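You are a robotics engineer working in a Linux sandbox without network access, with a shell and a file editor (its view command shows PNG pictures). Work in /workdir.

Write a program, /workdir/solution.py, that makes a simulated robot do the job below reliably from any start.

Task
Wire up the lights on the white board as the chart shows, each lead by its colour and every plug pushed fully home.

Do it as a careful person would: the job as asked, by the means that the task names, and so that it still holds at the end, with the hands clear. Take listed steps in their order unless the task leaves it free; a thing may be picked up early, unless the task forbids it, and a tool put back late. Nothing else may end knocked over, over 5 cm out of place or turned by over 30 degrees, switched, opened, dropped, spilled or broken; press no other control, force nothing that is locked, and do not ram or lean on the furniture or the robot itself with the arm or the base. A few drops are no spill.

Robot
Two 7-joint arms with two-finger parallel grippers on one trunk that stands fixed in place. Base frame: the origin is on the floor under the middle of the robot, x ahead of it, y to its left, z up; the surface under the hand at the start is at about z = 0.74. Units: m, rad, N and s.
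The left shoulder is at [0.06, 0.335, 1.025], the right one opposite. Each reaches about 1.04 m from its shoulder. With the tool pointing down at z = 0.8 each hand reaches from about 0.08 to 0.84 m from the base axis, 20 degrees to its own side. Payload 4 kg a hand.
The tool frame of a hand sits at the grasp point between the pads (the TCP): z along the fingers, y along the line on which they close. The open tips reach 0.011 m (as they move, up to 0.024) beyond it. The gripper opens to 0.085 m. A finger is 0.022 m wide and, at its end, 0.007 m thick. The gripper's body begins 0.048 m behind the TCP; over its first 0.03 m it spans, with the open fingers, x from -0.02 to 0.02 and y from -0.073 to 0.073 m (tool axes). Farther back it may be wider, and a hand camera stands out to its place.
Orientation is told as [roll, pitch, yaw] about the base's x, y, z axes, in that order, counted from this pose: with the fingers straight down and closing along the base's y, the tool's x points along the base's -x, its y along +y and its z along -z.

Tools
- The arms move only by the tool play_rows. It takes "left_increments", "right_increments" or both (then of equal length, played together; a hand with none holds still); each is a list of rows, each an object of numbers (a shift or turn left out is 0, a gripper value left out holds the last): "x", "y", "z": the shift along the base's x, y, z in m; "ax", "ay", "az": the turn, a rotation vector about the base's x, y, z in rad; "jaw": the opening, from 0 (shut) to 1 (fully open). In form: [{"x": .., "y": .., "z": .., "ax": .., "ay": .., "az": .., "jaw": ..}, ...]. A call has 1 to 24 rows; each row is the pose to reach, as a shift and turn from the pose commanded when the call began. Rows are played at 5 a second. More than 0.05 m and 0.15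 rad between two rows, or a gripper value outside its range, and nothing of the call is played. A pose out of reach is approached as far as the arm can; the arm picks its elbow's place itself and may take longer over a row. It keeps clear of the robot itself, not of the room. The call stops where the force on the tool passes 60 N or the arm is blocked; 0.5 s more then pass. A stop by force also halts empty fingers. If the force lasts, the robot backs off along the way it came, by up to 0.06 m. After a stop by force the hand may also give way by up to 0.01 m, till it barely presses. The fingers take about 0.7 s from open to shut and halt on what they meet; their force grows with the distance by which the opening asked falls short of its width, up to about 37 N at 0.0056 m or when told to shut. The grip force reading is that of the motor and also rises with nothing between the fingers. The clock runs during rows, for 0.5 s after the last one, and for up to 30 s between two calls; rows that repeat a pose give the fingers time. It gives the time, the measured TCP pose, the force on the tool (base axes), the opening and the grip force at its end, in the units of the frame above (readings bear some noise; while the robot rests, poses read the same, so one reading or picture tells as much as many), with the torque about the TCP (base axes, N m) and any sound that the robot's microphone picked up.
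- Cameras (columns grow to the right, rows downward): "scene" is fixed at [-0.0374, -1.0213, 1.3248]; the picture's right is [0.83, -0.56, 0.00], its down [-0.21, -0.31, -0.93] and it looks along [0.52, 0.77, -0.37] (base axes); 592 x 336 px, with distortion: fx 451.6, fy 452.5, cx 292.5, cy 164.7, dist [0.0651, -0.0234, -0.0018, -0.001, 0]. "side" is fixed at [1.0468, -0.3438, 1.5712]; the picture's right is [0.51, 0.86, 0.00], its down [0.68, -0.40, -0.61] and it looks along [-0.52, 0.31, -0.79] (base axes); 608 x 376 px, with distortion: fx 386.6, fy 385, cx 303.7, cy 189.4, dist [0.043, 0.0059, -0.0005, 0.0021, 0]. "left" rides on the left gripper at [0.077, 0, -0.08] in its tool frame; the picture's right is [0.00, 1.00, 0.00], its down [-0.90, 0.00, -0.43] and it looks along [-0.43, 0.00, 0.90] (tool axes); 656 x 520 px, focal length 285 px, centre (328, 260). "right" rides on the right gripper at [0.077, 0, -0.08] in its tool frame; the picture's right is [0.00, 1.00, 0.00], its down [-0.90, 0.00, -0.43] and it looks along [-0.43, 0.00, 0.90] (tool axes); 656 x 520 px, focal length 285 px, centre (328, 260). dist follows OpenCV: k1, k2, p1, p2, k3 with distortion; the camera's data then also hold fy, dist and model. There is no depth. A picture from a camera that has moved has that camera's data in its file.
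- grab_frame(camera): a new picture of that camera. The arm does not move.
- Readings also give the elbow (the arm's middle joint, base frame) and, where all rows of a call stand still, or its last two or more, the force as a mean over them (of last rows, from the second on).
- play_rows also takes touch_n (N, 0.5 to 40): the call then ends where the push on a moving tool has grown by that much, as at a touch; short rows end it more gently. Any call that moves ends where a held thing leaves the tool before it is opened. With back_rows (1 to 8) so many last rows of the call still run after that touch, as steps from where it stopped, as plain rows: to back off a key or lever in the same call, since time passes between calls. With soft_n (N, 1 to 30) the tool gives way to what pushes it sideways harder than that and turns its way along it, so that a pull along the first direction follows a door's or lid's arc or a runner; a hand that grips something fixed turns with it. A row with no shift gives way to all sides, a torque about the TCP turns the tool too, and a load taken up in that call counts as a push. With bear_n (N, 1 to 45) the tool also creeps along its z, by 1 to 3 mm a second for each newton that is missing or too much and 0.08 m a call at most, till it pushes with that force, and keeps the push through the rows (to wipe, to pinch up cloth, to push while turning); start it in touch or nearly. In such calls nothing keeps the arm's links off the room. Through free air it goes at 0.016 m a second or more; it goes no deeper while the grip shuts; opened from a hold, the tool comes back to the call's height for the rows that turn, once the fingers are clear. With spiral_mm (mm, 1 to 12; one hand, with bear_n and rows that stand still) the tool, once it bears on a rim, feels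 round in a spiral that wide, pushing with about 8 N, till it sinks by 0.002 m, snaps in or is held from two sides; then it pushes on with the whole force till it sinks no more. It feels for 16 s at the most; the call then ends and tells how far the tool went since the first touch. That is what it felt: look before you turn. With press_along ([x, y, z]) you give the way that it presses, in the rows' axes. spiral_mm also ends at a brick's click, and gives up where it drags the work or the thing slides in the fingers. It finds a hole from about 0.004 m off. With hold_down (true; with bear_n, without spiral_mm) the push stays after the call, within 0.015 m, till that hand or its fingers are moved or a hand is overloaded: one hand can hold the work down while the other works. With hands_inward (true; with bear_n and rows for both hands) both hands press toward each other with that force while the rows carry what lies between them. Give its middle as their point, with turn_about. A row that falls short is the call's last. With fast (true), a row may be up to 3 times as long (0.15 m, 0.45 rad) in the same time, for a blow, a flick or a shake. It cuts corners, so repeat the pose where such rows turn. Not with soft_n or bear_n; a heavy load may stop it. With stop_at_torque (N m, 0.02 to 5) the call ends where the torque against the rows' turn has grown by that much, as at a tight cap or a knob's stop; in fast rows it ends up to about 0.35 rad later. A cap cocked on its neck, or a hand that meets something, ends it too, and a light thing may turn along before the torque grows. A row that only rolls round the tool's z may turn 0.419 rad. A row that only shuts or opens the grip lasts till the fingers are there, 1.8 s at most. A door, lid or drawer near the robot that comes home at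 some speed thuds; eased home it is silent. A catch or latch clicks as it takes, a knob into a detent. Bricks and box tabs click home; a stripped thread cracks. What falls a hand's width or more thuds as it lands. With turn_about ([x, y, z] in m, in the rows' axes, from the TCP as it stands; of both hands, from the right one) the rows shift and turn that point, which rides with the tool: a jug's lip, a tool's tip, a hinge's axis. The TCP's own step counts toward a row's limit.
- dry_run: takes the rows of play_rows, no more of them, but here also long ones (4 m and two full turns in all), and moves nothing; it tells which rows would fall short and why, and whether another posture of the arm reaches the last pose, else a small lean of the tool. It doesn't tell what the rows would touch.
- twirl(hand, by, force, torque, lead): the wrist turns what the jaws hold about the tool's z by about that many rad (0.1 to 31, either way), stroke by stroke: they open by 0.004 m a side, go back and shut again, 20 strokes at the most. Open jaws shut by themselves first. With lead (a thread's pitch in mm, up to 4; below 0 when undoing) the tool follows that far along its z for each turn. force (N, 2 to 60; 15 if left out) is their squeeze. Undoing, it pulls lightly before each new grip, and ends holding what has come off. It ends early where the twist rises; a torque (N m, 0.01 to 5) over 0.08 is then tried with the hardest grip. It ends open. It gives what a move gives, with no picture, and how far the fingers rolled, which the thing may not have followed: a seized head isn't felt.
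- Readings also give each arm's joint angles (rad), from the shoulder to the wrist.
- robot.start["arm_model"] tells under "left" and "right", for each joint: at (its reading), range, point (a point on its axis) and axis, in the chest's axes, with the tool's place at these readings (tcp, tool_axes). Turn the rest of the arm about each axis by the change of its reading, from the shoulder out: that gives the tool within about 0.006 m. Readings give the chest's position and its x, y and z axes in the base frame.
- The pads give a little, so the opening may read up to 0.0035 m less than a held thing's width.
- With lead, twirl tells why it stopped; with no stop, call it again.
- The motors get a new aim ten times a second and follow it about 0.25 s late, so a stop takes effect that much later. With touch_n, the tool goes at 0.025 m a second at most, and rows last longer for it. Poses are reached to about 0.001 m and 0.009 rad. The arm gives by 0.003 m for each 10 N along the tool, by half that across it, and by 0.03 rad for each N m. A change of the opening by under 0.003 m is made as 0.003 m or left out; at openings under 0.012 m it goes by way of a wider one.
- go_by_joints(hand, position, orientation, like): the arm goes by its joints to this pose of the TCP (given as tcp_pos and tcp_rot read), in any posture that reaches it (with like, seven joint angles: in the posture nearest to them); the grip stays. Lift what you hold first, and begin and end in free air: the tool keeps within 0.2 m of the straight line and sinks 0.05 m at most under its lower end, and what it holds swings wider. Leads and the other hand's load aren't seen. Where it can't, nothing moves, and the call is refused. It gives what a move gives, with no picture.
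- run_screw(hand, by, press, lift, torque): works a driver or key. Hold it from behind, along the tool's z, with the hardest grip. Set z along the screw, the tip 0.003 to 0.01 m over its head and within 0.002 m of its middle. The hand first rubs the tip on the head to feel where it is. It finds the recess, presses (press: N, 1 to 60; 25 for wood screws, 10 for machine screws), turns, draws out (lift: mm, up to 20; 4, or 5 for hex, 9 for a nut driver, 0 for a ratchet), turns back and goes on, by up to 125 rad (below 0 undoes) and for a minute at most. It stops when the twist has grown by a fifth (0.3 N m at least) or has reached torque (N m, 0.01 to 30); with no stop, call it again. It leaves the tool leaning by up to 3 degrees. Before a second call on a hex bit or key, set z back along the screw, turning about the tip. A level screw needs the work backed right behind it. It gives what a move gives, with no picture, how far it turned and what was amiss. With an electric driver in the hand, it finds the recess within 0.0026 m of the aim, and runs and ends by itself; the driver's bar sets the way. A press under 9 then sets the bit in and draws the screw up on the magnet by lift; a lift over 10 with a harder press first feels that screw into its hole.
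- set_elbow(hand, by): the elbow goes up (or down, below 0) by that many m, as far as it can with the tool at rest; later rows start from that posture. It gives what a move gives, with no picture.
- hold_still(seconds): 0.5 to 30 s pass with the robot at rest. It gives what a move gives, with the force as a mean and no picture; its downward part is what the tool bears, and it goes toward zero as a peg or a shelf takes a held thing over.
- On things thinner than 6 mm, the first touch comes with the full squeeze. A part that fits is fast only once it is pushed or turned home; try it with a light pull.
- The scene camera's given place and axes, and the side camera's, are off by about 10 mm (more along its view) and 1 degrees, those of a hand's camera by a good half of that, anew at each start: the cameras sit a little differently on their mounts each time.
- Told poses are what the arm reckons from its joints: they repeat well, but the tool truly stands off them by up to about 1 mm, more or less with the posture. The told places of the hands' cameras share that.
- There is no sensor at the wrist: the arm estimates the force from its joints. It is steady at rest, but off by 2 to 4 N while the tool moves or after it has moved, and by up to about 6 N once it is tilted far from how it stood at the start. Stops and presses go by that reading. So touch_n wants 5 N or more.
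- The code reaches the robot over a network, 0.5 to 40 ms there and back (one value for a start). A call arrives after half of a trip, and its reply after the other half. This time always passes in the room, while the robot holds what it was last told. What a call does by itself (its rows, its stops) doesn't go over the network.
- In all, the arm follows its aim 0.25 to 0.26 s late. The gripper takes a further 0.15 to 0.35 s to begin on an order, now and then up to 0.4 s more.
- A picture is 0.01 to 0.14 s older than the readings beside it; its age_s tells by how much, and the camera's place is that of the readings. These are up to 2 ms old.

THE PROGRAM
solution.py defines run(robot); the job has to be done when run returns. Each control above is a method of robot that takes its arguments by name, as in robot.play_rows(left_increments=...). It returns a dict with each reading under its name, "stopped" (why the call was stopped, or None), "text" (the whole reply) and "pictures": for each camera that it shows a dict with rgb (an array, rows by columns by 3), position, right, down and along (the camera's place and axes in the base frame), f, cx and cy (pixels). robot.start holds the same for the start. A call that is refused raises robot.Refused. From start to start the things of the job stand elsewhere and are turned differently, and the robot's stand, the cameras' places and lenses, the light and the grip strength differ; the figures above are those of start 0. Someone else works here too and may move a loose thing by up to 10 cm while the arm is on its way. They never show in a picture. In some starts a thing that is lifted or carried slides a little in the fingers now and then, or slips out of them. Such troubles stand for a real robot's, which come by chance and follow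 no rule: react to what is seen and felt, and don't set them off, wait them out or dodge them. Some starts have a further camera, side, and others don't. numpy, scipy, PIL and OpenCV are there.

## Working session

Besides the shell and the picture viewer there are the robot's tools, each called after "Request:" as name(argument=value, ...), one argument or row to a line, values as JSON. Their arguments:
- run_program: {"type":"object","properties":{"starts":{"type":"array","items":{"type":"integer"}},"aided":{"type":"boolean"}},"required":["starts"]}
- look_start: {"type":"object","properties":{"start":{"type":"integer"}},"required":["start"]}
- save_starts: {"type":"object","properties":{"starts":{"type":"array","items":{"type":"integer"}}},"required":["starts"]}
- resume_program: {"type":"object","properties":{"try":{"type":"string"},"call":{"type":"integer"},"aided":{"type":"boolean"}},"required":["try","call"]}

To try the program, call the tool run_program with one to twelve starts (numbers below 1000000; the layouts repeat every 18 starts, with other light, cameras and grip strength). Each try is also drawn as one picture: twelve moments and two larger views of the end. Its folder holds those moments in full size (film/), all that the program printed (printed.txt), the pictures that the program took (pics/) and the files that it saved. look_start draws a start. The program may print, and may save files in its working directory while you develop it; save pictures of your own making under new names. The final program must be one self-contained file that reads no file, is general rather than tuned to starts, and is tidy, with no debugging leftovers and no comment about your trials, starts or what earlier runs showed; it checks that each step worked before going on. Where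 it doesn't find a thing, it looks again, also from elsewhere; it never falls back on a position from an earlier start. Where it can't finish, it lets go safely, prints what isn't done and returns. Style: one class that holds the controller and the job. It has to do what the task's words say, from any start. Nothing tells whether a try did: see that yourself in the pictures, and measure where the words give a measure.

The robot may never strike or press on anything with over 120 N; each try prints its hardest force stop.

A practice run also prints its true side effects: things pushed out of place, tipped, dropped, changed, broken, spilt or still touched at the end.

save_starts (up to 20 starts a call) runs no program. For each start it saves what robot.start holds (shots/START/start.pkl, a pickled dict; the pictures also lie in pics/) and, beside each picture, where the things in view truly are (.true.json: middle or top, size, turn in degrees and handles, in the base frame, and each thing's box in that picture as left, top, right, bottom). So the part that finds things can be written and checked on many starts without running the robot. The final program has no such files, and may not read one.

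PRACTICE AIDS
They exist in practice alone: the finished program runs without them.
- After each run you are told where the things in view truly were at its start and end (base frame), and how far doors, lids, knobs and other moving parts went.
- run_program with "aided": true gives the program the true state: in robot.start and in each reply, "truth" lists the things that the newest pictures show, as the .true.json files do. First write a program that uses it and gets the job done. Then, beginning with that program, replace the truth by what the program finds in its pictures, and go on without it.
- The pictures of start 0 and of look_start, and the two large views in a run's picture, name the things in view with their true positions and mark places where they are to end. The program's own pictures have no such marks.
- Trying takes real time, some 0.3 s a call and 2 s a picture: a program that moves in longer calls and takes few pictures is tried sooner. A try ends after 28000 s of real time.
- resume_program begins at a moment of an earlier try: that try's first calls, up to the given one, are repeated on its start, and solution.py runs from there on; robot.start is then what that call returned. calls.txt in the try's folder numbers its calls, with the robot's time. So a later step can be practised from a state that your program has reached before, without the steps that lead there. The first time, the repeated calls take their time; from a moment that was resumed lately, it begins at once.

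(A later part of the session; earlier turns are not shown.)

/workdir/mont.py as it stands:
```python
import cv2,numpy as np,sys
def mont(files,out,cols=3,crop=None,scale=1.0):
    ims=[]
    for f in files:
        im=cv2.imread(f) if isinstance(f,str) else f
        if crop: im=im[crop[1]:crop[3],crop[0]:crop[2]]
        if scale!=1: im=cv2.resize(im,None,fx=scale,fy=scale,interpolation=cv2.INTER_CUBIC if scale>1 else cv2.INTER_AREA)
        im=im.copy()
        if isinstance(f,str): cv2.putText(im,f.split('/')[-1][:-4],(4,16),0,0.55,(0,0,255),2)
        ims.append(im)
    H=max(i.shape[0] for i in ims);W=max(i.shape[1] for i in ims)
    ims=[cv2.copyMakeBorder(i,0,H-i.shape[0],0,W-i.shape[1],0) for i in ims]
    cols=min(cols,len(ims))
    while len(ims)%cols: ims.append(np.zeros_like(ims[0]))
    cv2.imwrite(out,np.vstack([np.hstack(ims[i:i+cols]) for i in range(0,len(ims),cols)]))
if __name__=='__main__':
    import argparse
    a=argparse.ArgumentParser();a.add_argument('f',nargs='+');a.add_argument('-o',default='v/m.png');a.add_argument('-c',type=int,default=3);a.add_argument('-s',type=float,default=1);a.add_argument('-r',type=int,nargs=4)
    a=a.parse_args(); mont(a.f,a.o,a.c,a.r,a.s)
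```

View /workdir/v/m.png

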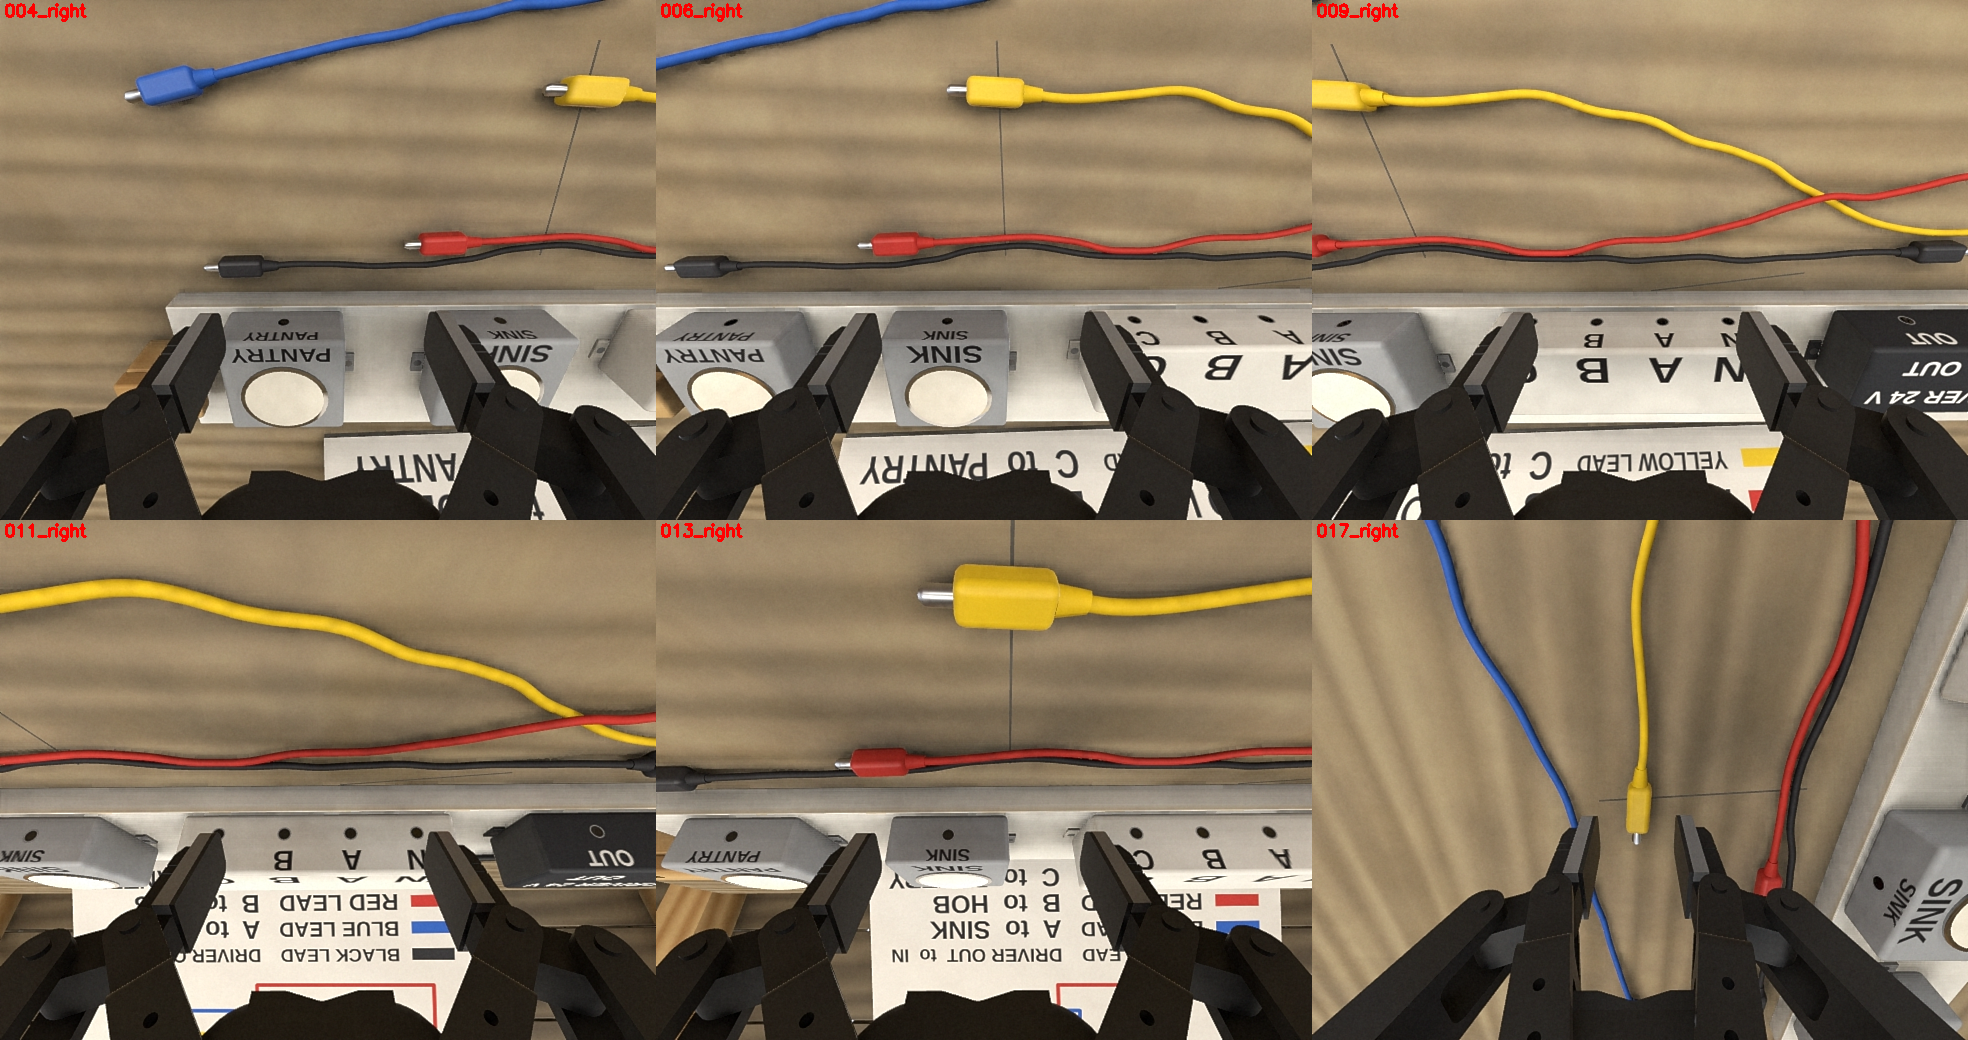

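View /workdir/v/m2.png

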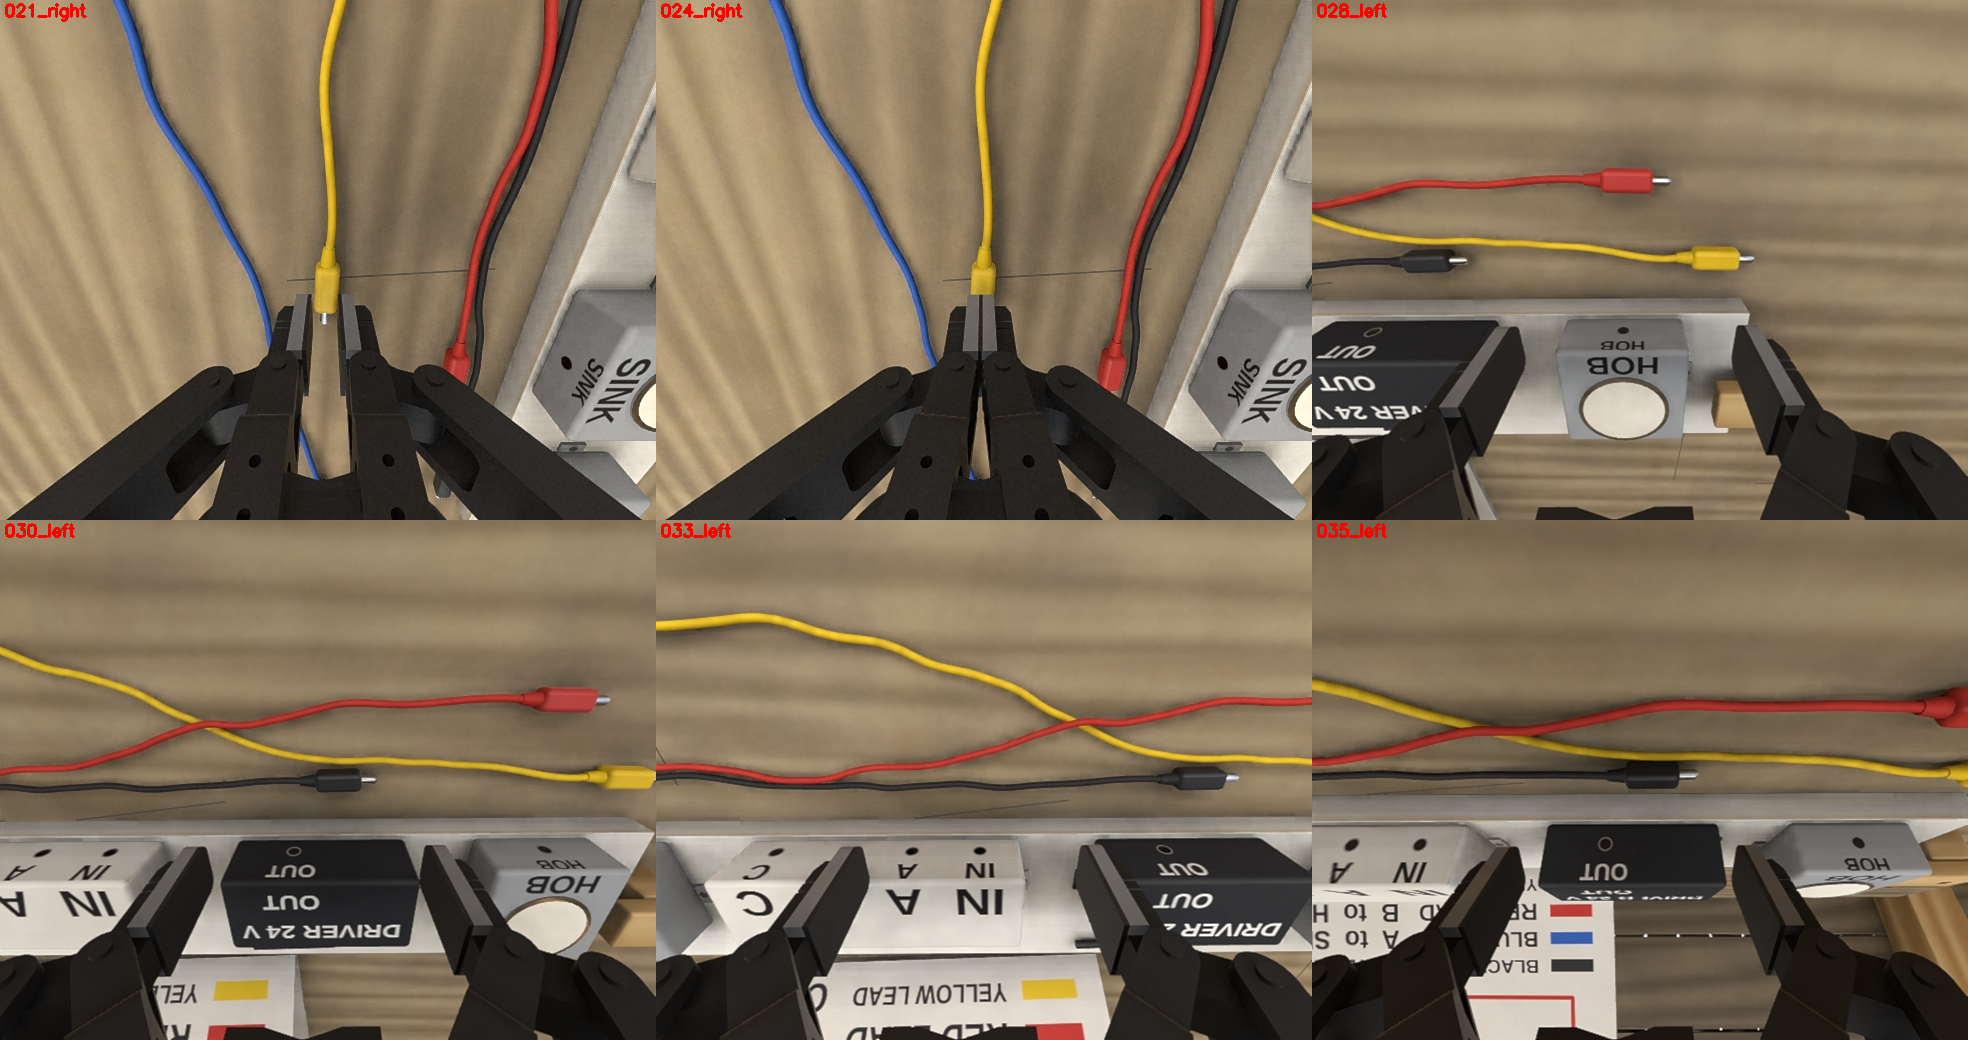

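```bash
cd /workdir; python3 -c "
import cv2
from mont import mont
P='runs/002_start0/pics/'
def c(f,x,y,w=100,h=75,s=5): 
    im=cv2.imread(P+f+'.png')[y-h//2:y+h//2,x-w//2:x+w//2]; return cv2.resize(im,None,fx=s,fy=s,interpolation=cv2.INTER_CUBIC)
mont([c('013_right',292,320),c('011_right',315,320),c('035_left',293,330),c('021_right',325,300),c('024_right',325,300),c('028_left',320,180)],'v/m.png',3)
"
```

```text
(no output)
```

View /workdir/v/m.png

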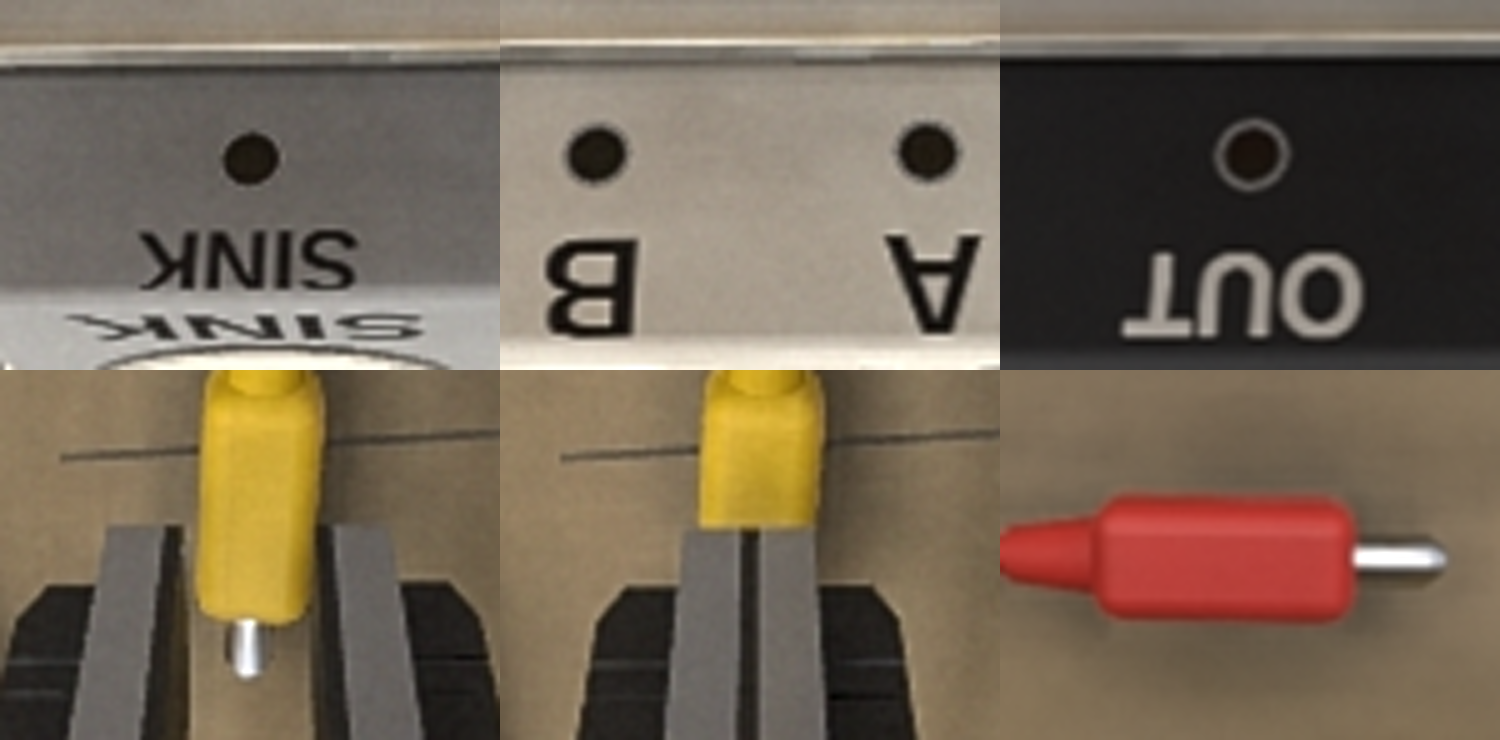

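```bash
cd /workdir; cat > ba0.py <<'E'
import pickle,numpy as np,cv2
from scipy.spatial.transform import Rotation as Ro
from scipy.optimize import least_squares
np.set_printoptions(precision=4,suppress=True,linewidth=200)
L=pickle.load(open('runs/002_start0/log.pkl','rb'))
obs={1:{'PANTRY':(283,322),'SINK':(499,321)},2:{'PANTRY':(76,322),'SINK':(292,321),'C':(479,320),'B':(545,319),'A':(610,319)},
3:{'SINK':(33,324),'B':(285,322),'A':(351,321),'IN':(416,321),'OUT':(594,320)},
4:{'SINK':(31,315),'B':(284,314),'A':(350,313),'IN':(416,313),'OUT':(597,311)},
5:{'PANTRY':(75,316),'SINK':(292,314),'C':(480,313),'B':(547,312),'A':(613,312)},
6:{'SINK':(566,363)},
9:{'OUT':(60,331),'HOB':(311,330)},10:{'A':(42,333),'IN':(110,332),'OUT':(293,331),'HOB':(544,329)},
11:{'C':(121,333),'A':(256,331),'IN':(323,331),'OUT':(508,329)},12:{'A':(39,325),'IN':(108,324),'OUT':(293,324),'HOB':(546,322)}}
def refine(im,u,v,ring):
    g=cv2.cvtColor(im,cv2.COLOR_RGB2GRAY).astype(float)
    for _ in range(3):
        iu,iv=int(round(u)),int(round(v)); r=10 if ring else 9
        w=g[iv-7-ring*2:iv+8+ring*2,iu-r:iu+r+1]
        bg=np.median(np.r_[w[:,0],w[:,-1]])
        m=np.clip((w-bg-12) if ring else (bg*0.75-w),0,None)
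        yy,xx=np.mgrid[iv-7-ring*2:iv+8+ring*2,iu-r:iu+r+1]
        u,v=(m*xx).sum()/m.sum(),(m*yy).sum()/m.sum()
    return u,v
names=['HOB','OUT','IN','A','B','C','SINK','PANTRY']
D=[]
for i,o in obs.items():
    h,fr,last=L[i]; p=fr['pictures'][h]
    for n,(u,v) in o.items(): D.append((h,p,names.index(n),refine(p['rgb'],u,v,n=='OUT'),i))
def proj(p,X,c):
    R=np.c_[p['right'],p['down'],p['along']]
    q=Ro.from_rotvec(c[3:]).as_matrix().T@(R.T@(X-p['position'])-c[:3])
    return np.array([q[0]/q[2]*p['f']+p['cx'],q[1]/q[2]*p['f']+p['cy']])
def res(x):
    r=[]
    for h,p,k,uv,i in D:
        r+=list(proj(p,x[12+3*k:15+3*k],x[:6] if h=='left' else x[6:12])-uv)
    return np.r_[r,x[:3]/0.005*.3,x[6:9]/0.005*.3,x[3:6]/0.01*.3,x[9:12]/0.01*.3]
x0=np.r_[np.zeros(12),np.array([[0.7,y,0.77] for y in (0.24,0.1,0,-0.04,-0.07,-0.1,-0.2,-0.33)]).ravel()]
s=least_squares(res,x0,x_scale=0.01)
print(s.x[:6],s.x[6:12]); X=s.x[12:].reshape(-1,3); print(X); print(np.linalg.norm(np.diff(X,axis=0),axis=1)); print(s.fun.round(2))
print(L[1][1]['truth'][0] if isinstance(L[1][1]['truth'],list) else L[1][1]['truth'], {k:v for k,v in L[1][1]['pictures']['right'].items() if k!='rgb'})
E
python3 ba0.py
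```

```text
[ 0.0073 -0.0019 -0.0005  0.0049 -0.0038  0.008 ] [ 0.0018  0.0001 -0.004  -0.0075 -0.0009  0.0069]
[[ 0.6847  0.2466  0.7706]
 [ 0.6846  0.1065  0.7708]
 [ 0.6846  0.0034  0.7707]
 [ 0.6845 -0.0347  0.7706]
 [ 0.6843 -0.0729  0.7707]
 [ 0.6844 -0.1108  0.7705]
 [ 0.6841 -0.2191  0.7708]
 [ 0.6842 -0.3442  0.7706]]
[0.1402 0.1031 0.0381 0.0382 0.0379 0.1082 0.1251]
[ 0.04 -0.06  0.07 -0.11  0.41  0.3   0.16  0.09  0.11  0.25  0.17  0.27  0.01  0.32  0.39  0.    0.22 -0.13  0.34  0.01  0.26  0.06  0.04  0.03 -0.3  -0.01 -0.33 -0.29 -0.16 -0.32 -0.22 -0.25 -0.33
 -0.25 -0.45 -0.02 -0.41  0.16 -0.05 -0.13 -0.05  0.11 -0.01  0.04  0.1  -0.05  0.02 -0.12  0.21 -0.12  0.07 -0.15  0.09 -0.1   0.23 -0.14  0.24 -0.27 -0.06 -0.17 -0.15 -0.06 -0.06  0.04  0.23 -0.08
 -0.09  0.17 -0.07  0.23 -0.21  0.46 -0.44  0.28  0.44 -0.12 -0.03  0.11  0.01 -0.24  0.15 -0.11  0.24 -0.23 -0.03  0.21]
{'name': 'black lead', 'centre': [0.657, -0.121, 0.743], 'corners': [[0.653, 0.11, 0.746], [0.661, -0.352, 0.746], [0.661, -0.352, 0.746], [0.653, 0.11, 0.746]], 'top_z': 0.746} {'position': array([ 0.582 , -0.3197,  0.8997]), 'right': array([0.0006, 1.    , 0.001 ]), 'down': array([ 0.9028, -0.0009,  0.43  ]), 'along': array([ 0.43  ,  0.0007, -0.9028]), 'f': 285.3, 'cx': 328.0, 'cy': 260.0, 'age_s': 0.039}
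```

```bash
cd /workdir; cat > solution.py <<'E'
import numpy as np, time, pickle
from scipy.spatial.transform import Rotation as Ro
np.set_printoptions(precision=4,suppress=True,linewidth=200)
R0=np.diag([-1.,1,-1])
S=dict(HOB=0.2466,OUT=0.1065,IN=0.0034,A=-0.0347,B=-0.0729,C=-0.1108,SINK=-0.2191,PANTRY=-0.3442)
class C:
    def __init__(s,robot):
        s.r=robot; s.last=robot.start; s.log=[]
    def pose(s,h): return np.array(s.last[h+'_tcp_pos']),Ro.from_euler('xyz',s.last[h+'_tcp_rot'])
    def show(s,tag,h,o):
        print(tag,h,np.array(o[h+'_tcp_pos']),o[h+'_tcp_rot'],'w',o[h+'_width'],'g',o[h+'_gripper_force'],'F',o[h+'_contact_force'],o['stopped'],o['clock'],{k:v for k,v in o.items() if not k.startswith(('left','right','chest','text','truth','pic','clock','stopped'))})
    def go(s,h,p,rpy=(0,0,0),jaw=None,step=0.04,**k):
        p0,Ra=s.pose(h)
        R=Ro.from_euler('xyz',rpy); d=np.array(p)-p0; w=(R*Ra.inv()).as_rotvec()
        n=int(max(1,np.ceil(np.linalg.norm(d)/step),np.ceil(np.linalg.norm(w)/0.13)))
        rows=[]
        for i in range(1,n+1):
            r=dict(zip(('x','y','z','ax','ay','az'),map(float,np.r_[d,w]*i/n)))
            if jaw is not None: r['jaw']=jaw
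            rows.append(r)
        rows.append(rows[-1])
        s.last=o=s.r.play_rows(**{h+'_increments':rows},**k)
        s.show('go %s'%np.array(p),h,o)
        return o
    def jaw(s,h,j):
        s.last=o=s.r.play_rows(**{h+'_increments':[{'jaw':j}]*2}); s.show('jaw',h,o)
    def pic(s,h,cam=None):
        o=s.r.grab_frame(camera=cam or h)
        s.log.append((cam or h,o,s.last)); s.truth=o['truth']
        return o
    def plug(s,h,col,sock,near):
        sg=1 if h=='left' else -1
        s.go(h,(near[0],near[1],0.87),(0,0,sg*1.57),jaw=0.3); s.pic(h)
        c=min([t for t in s.truth if t['name']==col+' plug'],key=lambda t:np.linalg.norm(np.array(t['centre'][:2])-near))
        print(c); c=np.array(c['centre'])
        l=[t for t in s.truth if t['name']==col+' lead'][0]
        e=min(l['corners'],key=lambda q:np.linalg.norm(q-c)); d=c-e; yaw=np.arctan2(d[1],d[0]); d=d/np.linalg.norm(d)
        g=c-0.002*d
        s.go(h,(g[0],g[1],0.79),(0,0,yaw)); s.pic(h)
        s.go(h,(g[0],g[1],0.766),(0,0,yaw),step=0.01); s.pic(h)
        s.jaw(h,0); s.pic(h); zg=s.pose(h)[0][2]
        s.go(h,(g[0],g[1],0.85),(0,0,yaw)); s.pic(h)
        s.go(h,(0.62,S[sock],0.85),(0,0,0))
        z=zg+0.0247
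        s.go(h,(0.6844-0.025-0.008,S[sock],z),(0,0,0)); s.go(h,(0.6844-0.025-0.008,S[sock],z),(0,0,0)); s.pic(h)
        p=s.pose(h)[0]
        for i in range(9):
            s.last=o=s.r.play_rows(**{h+'_increments':[{'x':0.0015},{'x':0.003},{'x':0.003}]}); s.show('push',h,o)
            if o[h+'_contact_force'][0]<-28: break
        print(o['text'])
        s.pic(h)
        s.go(h,s.pose(h)[0]-[0.004,0,0]); 
        s.jaw(h,0.3); s.pic(h)
        s.go(h,s.pose(h)[0]+[-0.005,0,0.06]); s.pic(h); s.pic(h,'side')
        s.go(h,(0.5,sg*0.3,0.95))
def run(robot):
    c=C(robot)
    c.plug('left','blue','A',(0.462,0.1))
    c.plug('right','blue','SINK',(0.566,-0.393))
    c.plug('left','red','HOB',(0.607,0.249))
    c.plug('right','red','B',(0.647,-0.251))
    pickle.dump(c.log,open('log.pkl','wb'))
E
```

```text
(no output)
```

Request:
run_program(
  starts=[0],
  aided=true,
)

```text
start 0: the program ran to its end; ended at 121 s after 124 calls; force stops 0; side effects: none; picture: runs/003_start0/film.png
truly, at the start (base frame, m): black lead middle [0.657, -0.121, 0.743]; black plug middle [0.653, 0.131, 0.746], turned 40.0 degrees; black plug middle [0.661, -0.372, 0.746], turned -162.0 degrees; blue lead middle [0.514, -0.147, 0.743]; blue plug middle [0.462, 0.1, 0.746], turned -119.0 degrees; blue plug middle [0.566, -0.393, 0.746], turned -125.0 degrees; red lead middle [0.631, -0.001, 0.744]; red plug middle [0.607, 0.249, 0.746], turned 170.0 degrees; red plug middle [0.647, -0.251, 0.746], turned -14.0 degrees; yellow lead middle [0.612, 0.053, 0.743]; yellow plug middle [0.652, 0.299, 0.746], turned -131.0 degrees; yellow plug middle [0.569, -0.193, 0.746], turned -94.0 degrees
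truly, at the end (base frame, m): black lead middle [0.655, -0.122, 0.743]; black plug middle [0.653, 0.129, 0.746], turned -54.0 degrees; black plug middle [0.661, -0.373, 0.746], turned -94.0 degrees; blue lead middle [0.547, -0.119, 0.753]; blue plug middle [0.672, -0.036, 0.771], turned 9.0 degrees; blue plug middle [0.672, -0.22, 0.771], turned 134.0 degrees; red lead middle [0.566, 0.088, 0.753]; red plug middle [0.672, 0.245, 0.771], turned 12.0 degrees; red plug middle [0.672, -0.074, 0.771], turned 61.0 degrees; yellow lead middle [0.612, 0.053, 0.743]; yellow plug middle [0.652, 0.299, 0.746], turned -139.0 degrees; yellow plug middle [0.569, -0.193, 0.746], turned -91.0 degrees
0.002, 0.002] w 0.0119 g 36.7 F [-0.1, 1.4, 0.6] None 104.1 {}
go [ 0.6514 -0.0729  0.7927] right [ 0.6514 -0.0732  0.7934] [-0.003, 0.004, 0.002] w 0.0119 g 36.4 F [-0.2, 0.9, 0.6] None 105.0 {}
push right [ 0.6546 -0.073   0.7924] [-0.003, 0.004, 0.002] w 0.0119 g 36.7 F [-0.4, 1.6, 0.9] None 106.2 {}
push right [ 0.6579 -0.0736  0.7931] [-0.003, 0.004, 0.0] w 0.0119 g 36.7 F [-0.4, 0.8, 0.5] None 107.3 {}
push right [ 0.66   -0.0737  0.793 ] [0.0, 0.002, 0.0] w 0.0119 g 36.9 F [-2.5, -0.5, 0.6] None 108.5 {}
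push right [ 0.662  -0.0736  0.7933] [-0.007, 0.007, 0.0] w 0.0119 g 36.9 F [-3.7, -1.7, 1.2] None 109.6 {}
push right [ 0.6629 -0.0736  0.7935] [-0.009, 0.012, 0.0] w 0.0119 g 37.0 F [-8.6, -4.2, 3.4] None 110.7 {}
push right [ 0.6647 -0.0734  0.7935] [-0.009, 0.016, 0.0] w 0.0119 g 36.9 F [-11.0, -3.8, 3.5] None 111.8 {}
push right [ 0.6657 -0.0733  0.7934] [-0.01, 0.019, 0.002] w 0.0119 g 37.1 F [-14.0, -4.3, 4.9] None 112.9 {}
push right [ 0.6699 -0.0735  0.7933] [-0.011, 0.017, 0.002] w 0.0119 g 36.5 F [-13.2, -4.5, 4.0] None 114.1 {'heard': 'snap'}
push right [ 0.6701 -0.0735  0.7934] [-0.01, 0.021, 0.003] w 0.0119 g 37.5 F [-18.8, -4.8, 5.9] None 115.2 {}
clock: 115.2
left_tcp_pos: [0.4997, 0.2993, 0.9496]
left_tcp_rot: [-0.001, -0.007, 0.0]
left_contact_force: [-0.4, 0.4, -0.2]
left_ft_torque: [0.08, 0.03, 0.01]
left_width: 0.0259
left_gripper_force: 0.1
left_joint angles: [-0.405, 0.499, -0.7, 1.658, 0.353, 1.107, 2.749]
left_elbow: [0.2388, 0.4143, 1.3961]
right_tcp_pos: [0.6701, -0.0735, 0.7934]
right_tcp_rot: [-0.01, 0.021, 0.003]
right_contact_force: [-18.8, -4.8, 5.9]
right_ft_torque: [-0.56, 0.05, -0.2]
right_width: 0.0119
right_gripper_force: 37.5
right_joint angles: [0.141, 1.241, -0.873, 0.806, 0.829, 1.379, 2.402]
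right_elbow: [0.4541, -0.2819, 1.1659]
right joints allow a turn about the tool's z of: [5.934, -0.698]
chest position: [-0.0004, -0.0002, 1.0248]
chest axes: [[1.0, 0.0, 0.0005], [0.0, 1.0, 0.0001], [-0.0005, -0.0001, 1.0]]
go [ 0.6661 -0.0735  0.7934] right [ 0.6696 -0.0736  0.7929] [0.002, -0.002, -0.004] w 0.0119 g 36.2 F [-10.1, -3.5, 3.6] None 116.1 {}
jaw right [ 0.6696 -0.0736  0.7929] [0.002, -0.002, -0.004] w 0.0259 g 0.0 F [-0.3, 0.6, 0.3] None 117.9 {}
go [ 0.6646 -0.0736  0.8529] right [ 0.6695 -0.0724  0.853 ] [0.007, -0.016, -0.003] w 0.0259 g 0.1 F [-0.1, -0.2, 0.7] None 119.0 {}
go [ 0.5  -0.3   0.95] right [ 0.5    -0.3006  0.9498] [0.002, -0.004, -0.004] w 0.0259 g 0.1 F [-0.1, 2.6, 0.5] None 121.4 {}
```

```bash
cd /workdir; grep -E "^(push|jaw|go)" runs/003_start0/printed.txt | cut -c1-170 | head -75
```

```text
go [0.462 0.1   0.87 ] left [0.4623 0.099  0.8699] [0.002, -0.002, 1.571] w 0.0252 g 0.0 F [-0.3, -1.1, -0.4] None 3.4 {}
go [0.4625 0.0981 0.79  ] left [0.462  0.0992 0.7894] [0.0, 0.003, 1.803] w 0.0252 g 0.0 F [-0.4, -0.1, -0.5] None 4.5 {}
go [0.4625 0.0981 0.766 ] left [0.4627 0.098  0.7663] [-0.001, 0.003, 1.803] w 0.0252 g 0.1 F [-0.3, -0.8, -0.4] None 5.9 {}
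jaw left [0.4627 0.0981 0.7664] [-0.001, 0.003, 1.803] w 0.0119 g 36.8 F [-0.3, -0.9, -0.4] None 7.4 {}
go [0.4625 0.0981 0.85  ] left [0.4623 0.0981 0.8504] [0.0, -0.007, 1.807] w 0.0119 g 36.8 F [0.0, -1.1, -1.5] None 8.8 {}
go [ 0.62   -0.0347  0.85  ] left [ 0.6203 -0.035   0.8494] [-0.001, 0.001, 0.005] w 0.0119 g 37.1 F [-0.7, -0.3, -0.7] None 12.3 {}
go [ 0.6514 -0.0347  0.7911] left [ 0.6518 -0.0345  0.7906] [-0.002, 0.002, -0.003] w 0.0119 g 36.6 F [0.2, -0.5, -0.3] None 13.4 {}
go [ 0.6514 -0.0347  0.7911] left [ 0.6515 -0.0349  0.7917] [-0.002, 0.002, -0.003] w 0.0119 g 36.6 F [0.2, -0.8, -0.2] None 14.4 {}
push left [ 0.6537 -0.0348  0.7919] [-0.002, 0.002, -0.003] w 0.0119 g 36.7 F [0.5, -1.0, -0.2] None 15.5 {}
push left [ 0.657  -0.035   0.7921] [-0.002, 0.002, -0.003] w 0.0119 g 36.4 F [0.1, -0.1, -0.3] None 16.6 {}
push left [ 0.6602 -0.0352  0.7922] [-0.002, 0.002, -0.003] w 0.0119 g 36.7 F [-0.9, -0.1, 0.0] None 17.8 {}
push left [ 0.6617 -0.0358  0.7914] [-0.003, 0.005, -0.005] w 0.0119 g 36.3 F [-3.4, -0.9, 0.0] None 18.9 {}
push left [ 0.6633 -0.0357  0.7917] [-0.002, 0.009, -0.005] w 0.0119 g 37.1 F [-6.9, 0.3, 1.5] None 20.0 {}
push left [ 0.6647 -0.0358  0.7917] [-0.002, 0.011, -0.005] w 0.0119 g 36.7 F [-9.0, 0.8, 2.2] None 21.1 {}
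push left [ 0.6658 -0.0359  0.7917] [0.0, 0.016, -0.007] w 0.0119 g 36.9 F [-13.1, 1.8, 3.3] None 22.2 {}
push left [ 0.6703 -0.0356  0.7916] [0.002, 0.012, -0.007] w 0.0119 g 36.6 F [-12.0, 1.6, 3.4] None 23.4 {'heard': 'snap'}
push left [ 0.6704 -0.0357  0.7917] [0.005, 0.016, -0.007] w 0.0119 g 37.1 F [-16.6, 3.4, 4.6] None 24.5 {}
go [ 0.6664 -0.0357  0.7917] left [ 0.6699 -0.0358  0.7912] [0.0, -0.009, 0.005] w 0.0119 g 37.2 F [-9.3, 1.3, 2.2] None 25.4 {}
jaw left [ 0.6699 -0.0358  0.7914] [0.0, -0.007, 0.005] w 0.0259 g 0.0 F [-0.9, 0.0, 0.2] None 27.2 {}
go [ 0.6649 -0.0358  0.8514] left [ 0.6689 -0.0352  0.8519] [-0.004, -0.011, 0.003] w 0.0259 g 0.1 F [0.2, -0.6, 0.5] None 28.3 {}
go [0.5  0.3  0.95] left [0.4995 0.3002 0.95  ] [0.0, -0.002, -0.005] w 0.0259 g 0.1 F [0.6, -1.7, -0.1] None 31.2 {}
go [ 0.566 -0.393  0.87 ] right [ 0.5655 -0.393   0.8704] [0.004, 0.002, -1.571] w 0.0252 g 0.1 F [-0.6, 1.7, 1.9] None 34.6 {}
go [ 0.5684 -0.3951  0.79  ] right [ 0.568  -0.3954  0.7897] [-0.005, 0.002, -1.281] w 0.0252 g 0.1 F [0.6, 0.5, 0.5] None 35.9 {}
go [ 0.5684 -0.3951  0.766 ] right [ 0.5688 -0.3952  0.766 ] [0.0, -0.005, -1.274] w 0.0252 g 0.1 F [-0.4, 0.0, 0.4] None 37.3 {}
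jaw right [ 0.5688 -0.3952  0.766 ] [0.0, -0.005, -1.274] w 0.0119 g 37.1 F [-0.6, -0.1, 0.5] None 38.6 {}
go [ 0.5684 -0.3951  0.85  ] right [ 0.5686 -0.3947  0.8499] [0.0, 0.002, -1.281] w 0.0119 g 36.5 F [-0.5, 0.5, 0.4] None 40.0 {}
go [ 0.62   -0.2191  0.85  ] right [ 0.6199 -0.2191  0.8495] [0.002, -0.004, -0.007] w 0.0119 g 37.0 F [-1.0, 0.4, 0.7] None 42.7 {}
go [ 0.6514 -0.2191  0.7907] right [ 0.6518 -0.2198  0.7906] [0.0, 0.002, 0.002] w 0.0119 g 36.8 F [0.1, 0.9, 1.1] None 43.8 {}
go [ 0.6514 -0.2191  0.7907] right [ 0.6513 -0.2184  0.7909] [0.002, 0.003, 0.002] w 0.0119 g 36.9 F [-0.1, 0.7, 1.2] None 44.8 {}
push right [ 0.6537 -0.2182  0.7914] [0.002, 0.003, 0.002] w 0.0119 g 36.6 F [-0.2, 0.3, 1.3] None 45.9 {}
push right [ 0.6566 -0.2185  0.7913] [0.002, 0.003, 0.002] w 0.0119 g 36.7 F [-1.1, 0.7, 1.3] None 47.0 {}
push right [ 0.6599 -0.2186  0.791 ] [0.002, 0.003, 0.002] w 0.0119 g 37.1 F [-0.1, 0.4, 1.4] None 48.2 {}
push right [ 0.662  -0.2196  0.7911] [-0.002, 0.005, 0.0] w 0.0119 g 37.1 F [-3.7, -0.7, 2.4] None 49.3 {}
push right [ 0.6636 -0.2197  0.791 ] [-0.002, 0.009, -0.002] w 0.0119 g 36.5 F [-6.3, -2.7, 3.0] None 50.4 {}
push right [ 0.6652 -0.2196  0.7912] [-0.004, 0.012, -0.002] w 0.0119 g 37.0 F [-8.8, -2.9, 2.9] None 51.5 {}
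push right [ 0.6662 -0.2199  0.7915] [-0.003, 0.018, 0.002] w 0.0119 g 36.6 F [-13.3, -3.3, 4.0] None 52.7 {}
push right [ 0.6706 -0.2198  0.7912] [-0.004, 0.014, 0.0] w 0.0119 g 36.2 F [-11.7, -3.3, 3.4] None 53.8 {'heard': 'snap'}
push right [ 0.6707 -0.2198  0.7913] [-0.003, 0.019, 0.002] w 0.0119 g 36.3 F [-18.3, -3.3, 5.1] None 54.9 {}
go [ 0.6667 -0.2198  0.7913] right [ 0.6703 -0.2198  0.7908] [0.0, -0.007, 0.0] w 0.0119 g 37.0 F [-10.0, -2.0, 2.4] None 55.9 {}
jaw right [ 0.6703 -0.2199  0.7908] [0.0, -0.007, 0.0] w 0.0259 g 0.1 F [-0.4, 0.8, 0.3] None 57.6 {}
go [ 0.6653 -0.2199  0.8508] right [ 0.6691 -0.2182  0.8512] [0.0, -0.014, 0.002] w 0.0259 g 0.1 F [0.3, 1.4, -0.2] None 58.7 {}
go [ 0.5  -0.3   0.95] right [ 0.4997 -0.3007  0.9496] [0.0, -0.002, -0.002] w 0.0259 g 0.0 F [0.2, 1.0, 0.2] None 60.7 {}
go [0.607 0.249 0.87 ] left [0.6075 0.2492 0.8701] [0.003, 0.002, 1.566] w 0.0259 g 0.0 F [-0.4, 0.2, -0.2] None 64.0 {}
go [0.607 0.247 0.79 ] left [0.6067 0.2471 0.7904] [-0.004, -0.002, 1.574] w 0.0259 g 0.0 F [0.2, -2.1, -0.2] None 65.4 {}
go [0.607 0.247 0.766] left [0.6072 0.2474 0.7656] [0.002, 0.007, 1.574] w 0.0259 g 0.0 F [0.1, -1.4, -0.1] None 66.7 {}
jaw left [0.6072 0.2474 0.7656] [0.002, 0.007, 1.574] w 0.0119 g 37.2 F [0.0, -1.3, -0.1] None 68.3 {}
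go [0.607 0.247 0.85 ] left [0.6068 0.2462 0.8506] [0.0, -0.002, 1.574] w 0.0119 g 36.2 F [-0.2, -0.4, -0.1] None 69.6 {}
go [0.62   0.2466 0.85  ] left [0.6202 0.2471 0.8497] [-0.002, -0.005, -0.005] w 0.0119 g 36.3 F [-0.3, -1.6, -1.1] None 73.0 {}
go [0.6514 0.2466 0.7903] left [0.6511 0.2468 0.7904] [0.001, 0.004, 0.005] w 0.0119 g 36.7 F [-0.7, -0.3, -0.5] None 74.1 {}
go [0.6514 0.2466 0.7903] left [0.6519 0.246  0.7901] [0.0, 0.004, -0.003] w 0.0119 g 36.6 F [-0.5, -0.6, -0.3] None 75.0 {}
push left [0.6551 0.246  0.7903] [0.0, 0.004, -0.003] w 0.0119 g 37.2 F [-0.7, -0.3, -0.4] None 76.2 {}
push left [0.6579 0.2458 0.7905] [0.0, 0.004, -0.003] w 0.0119 g 36.6 F [-0.9, -0.8, -0.6] None 77.3 {}
push left [0.6611 0.2468 0.7904] [0.0, 0.004, -0.003] w 0.0119 g 37.0 F [-0.2, -0.3, -0.5] None 78.4 {}
push left [0.662  0.2451 0.7902] [0.0, 0.0, -0.007] w 0.0119 g 36.5 F [-2.9, -1.9, 0.0] None 79.5 {}
push left [0.6635 0.2452 0.7901] [0.001, 0.005, -0.007] w 0.0119 g 36.3 F [-6.4, -1.4, 2.0] None 80.7 {}
push left [0.6652 0.2451 0.7903] [0.002, 0.007, -0.007] w 0.0119 g 36.7 F [-9.6, -0.8, 2.8] None 81.8 {}
push left [0.6661 0.245  0.7905] [0.002, 0.012, -0.009] w 0.0119 g 36.7 F [-12.9, -0.5, 3.8] None 82.9 {}
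push left [0.6704 0.2453 0.7902] [0.002, 0.011, -0.007] w 0.0119 g 36.6 F [-10.5, -0.6, 2.5] None 84.0 {'heard': 'snap'}
push left [0.6706 0.2453 0.7903] [0.002, 0.016, -0.007] w 0.0119 g 36.7 F [-16.8, -0.4, 4.6] None 85.2 {}
go [0.6666 0.2453 0.7903] left [0.6702 0.2451 0.79  ] [0.002, -0.005, 0.0] w 0.0119 g 36.4 F [-8.7, -0.7, 1.9] None 86.1 {}
jaw left [0.6702 0.2451 0.79  ] [0.002, -0.003, 0.0] w 0.0259 g 0.0 F [-0.5, -0.3, -0.7] None 88.1 {}
go [0.6652 0.2451 0.85  ] left [0.6697 0.2465 0.8503] [-0.001, -0.014, 0.0] w 0.0259 g 0.0 F [0.1, -0.7, -1.6] None 89.2 {}
go [0.5  0.3  0.95] left [0.4996 0.2996 0.9493] [-0.002, -0.005, 0.0] w 0.0259 g 0.0 F [-0.7, 0.4, -0.4] None 91.3 {}
go [ 0.647 -0.251  0.87 ] right [ 0.6469 -0.2508  0.8701] [-0.003, 0.002, -1.575] w 0.0259 g 0.0 F [-0.6, 0.3, 1.0] None 94.7 {}
go [ 0.6324 -0.1671  0.79  ] right [ 0.6326 -0.1664  0.7905] [0.003, 0.004, -1.26] w 0.0259 g 0.0 F [-0.2, 0.1, 1.4] None 96.0 {}
go [ 0.6324 -0.1671  0.766 ] right [ 0.6322 -0.1675  0.7676] [0.003, -0.003, -1.264] w 0.0255 g 0.1 F [-1.5, -0.1, 4.1] None 97.3 {}
jaw right [ 0.6332 -0.167   0.768 ] [0.007, -0.003, -1.262] w 0.0119 g 37.3 F [-0.8, 1.2, 4.9] None 98.9 {}
go [ 0.6324 -0.1671  0.85  ] right [ 0.6313 -0.1673  0.8481] [-0.003, -0.004, -1.262] w 0.0119 g 36.9 F [-0.5, 1.2, 0.5] None 100.3 {}
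go [ 0.62   -0.0729  0.85  ] right [ 0.62   -0.0734  0.85  ] [-0.004, 0.003, -0.005] w 0.0119 g 36.8 F [-0.5, 0.8, 0.0] None 103.0 {}
go [ 0.6514 -0.0729  0.7927] right [ 0.6517 -0.0729  0.7922] [0.004, -0.002, 0.002] w 0.0119 g 36.7 F [-0.1, 1.4, 0.6] None 104.1 {}
go [ 0.6514 -0.0729  0.7927] right [ 0.6514 -0.0732  0.7934] [-0.003, 0.004, 0.002] w 0.0119 g 36.4 F [-0.2, 0.9, 0.6] None 105.0 {}
push right [ 0.6546 -0.073   0.7924] [-0.003, 0.004, 0.002] w 0.0119 g 36.7 F [-0.4, 1.6, 0.9] None 106.2 {}
push right [ 0.6579 -0.0736  0.7931] [-0.003, 0.004, 0.0] w 0.0119 g 36.7 F [-0.4, 0.8, 0.5] None 107.3 {}
push right [ 0.66   -0.0737  0.793 ] [0.0, 0.002, 0.0] w 0.0119 g 36.9 F [-2.5, -0.5, 0.6] None 108.5 {}
push right [ 0.662  -0.0736  0.7933] [-0.007, 0.007, 0.0] w 0.0119 g 36.9 F [-3.7, -1.7, 1.2] None 109.6 {}
```

View /workdir/runs/003_start0/film.png

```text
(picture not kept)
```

```bash
cd /workdir; cat > showlog.py <<'E'
import pickle,sys,cv2
from mont import mont
L=pickle.load(open(sys.argv[1]+'/log.pkl','rb'))
idx=eval(sys.argv[2]); crop=eval(sys.argv[3]) if len(sys.argv)>3 else None; sc=float(sys.argv[4]) if len(sys.argv)>4 else 1
ims=[]
for i in idx:
    im=L[i][1]['pictures'][L[i][0]]['rgb'][...,::-1].copy(); ims.append(im)
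mont(ims,'v/m.png',int(sys.argv[5]) if len(sys.argv)>5 else 3,crop,sc)
E
python3 showlog.py runs/003_start0 "[1,3,5,6,7,8,31,33,35,36,37,38]" "(250,200,410,380)" 2 6; cp v/m.png v/m2.png; python3 showlog.py runs/003_start0 "[8,10,30,38]" None 1 2
```

```text
(no output)
```

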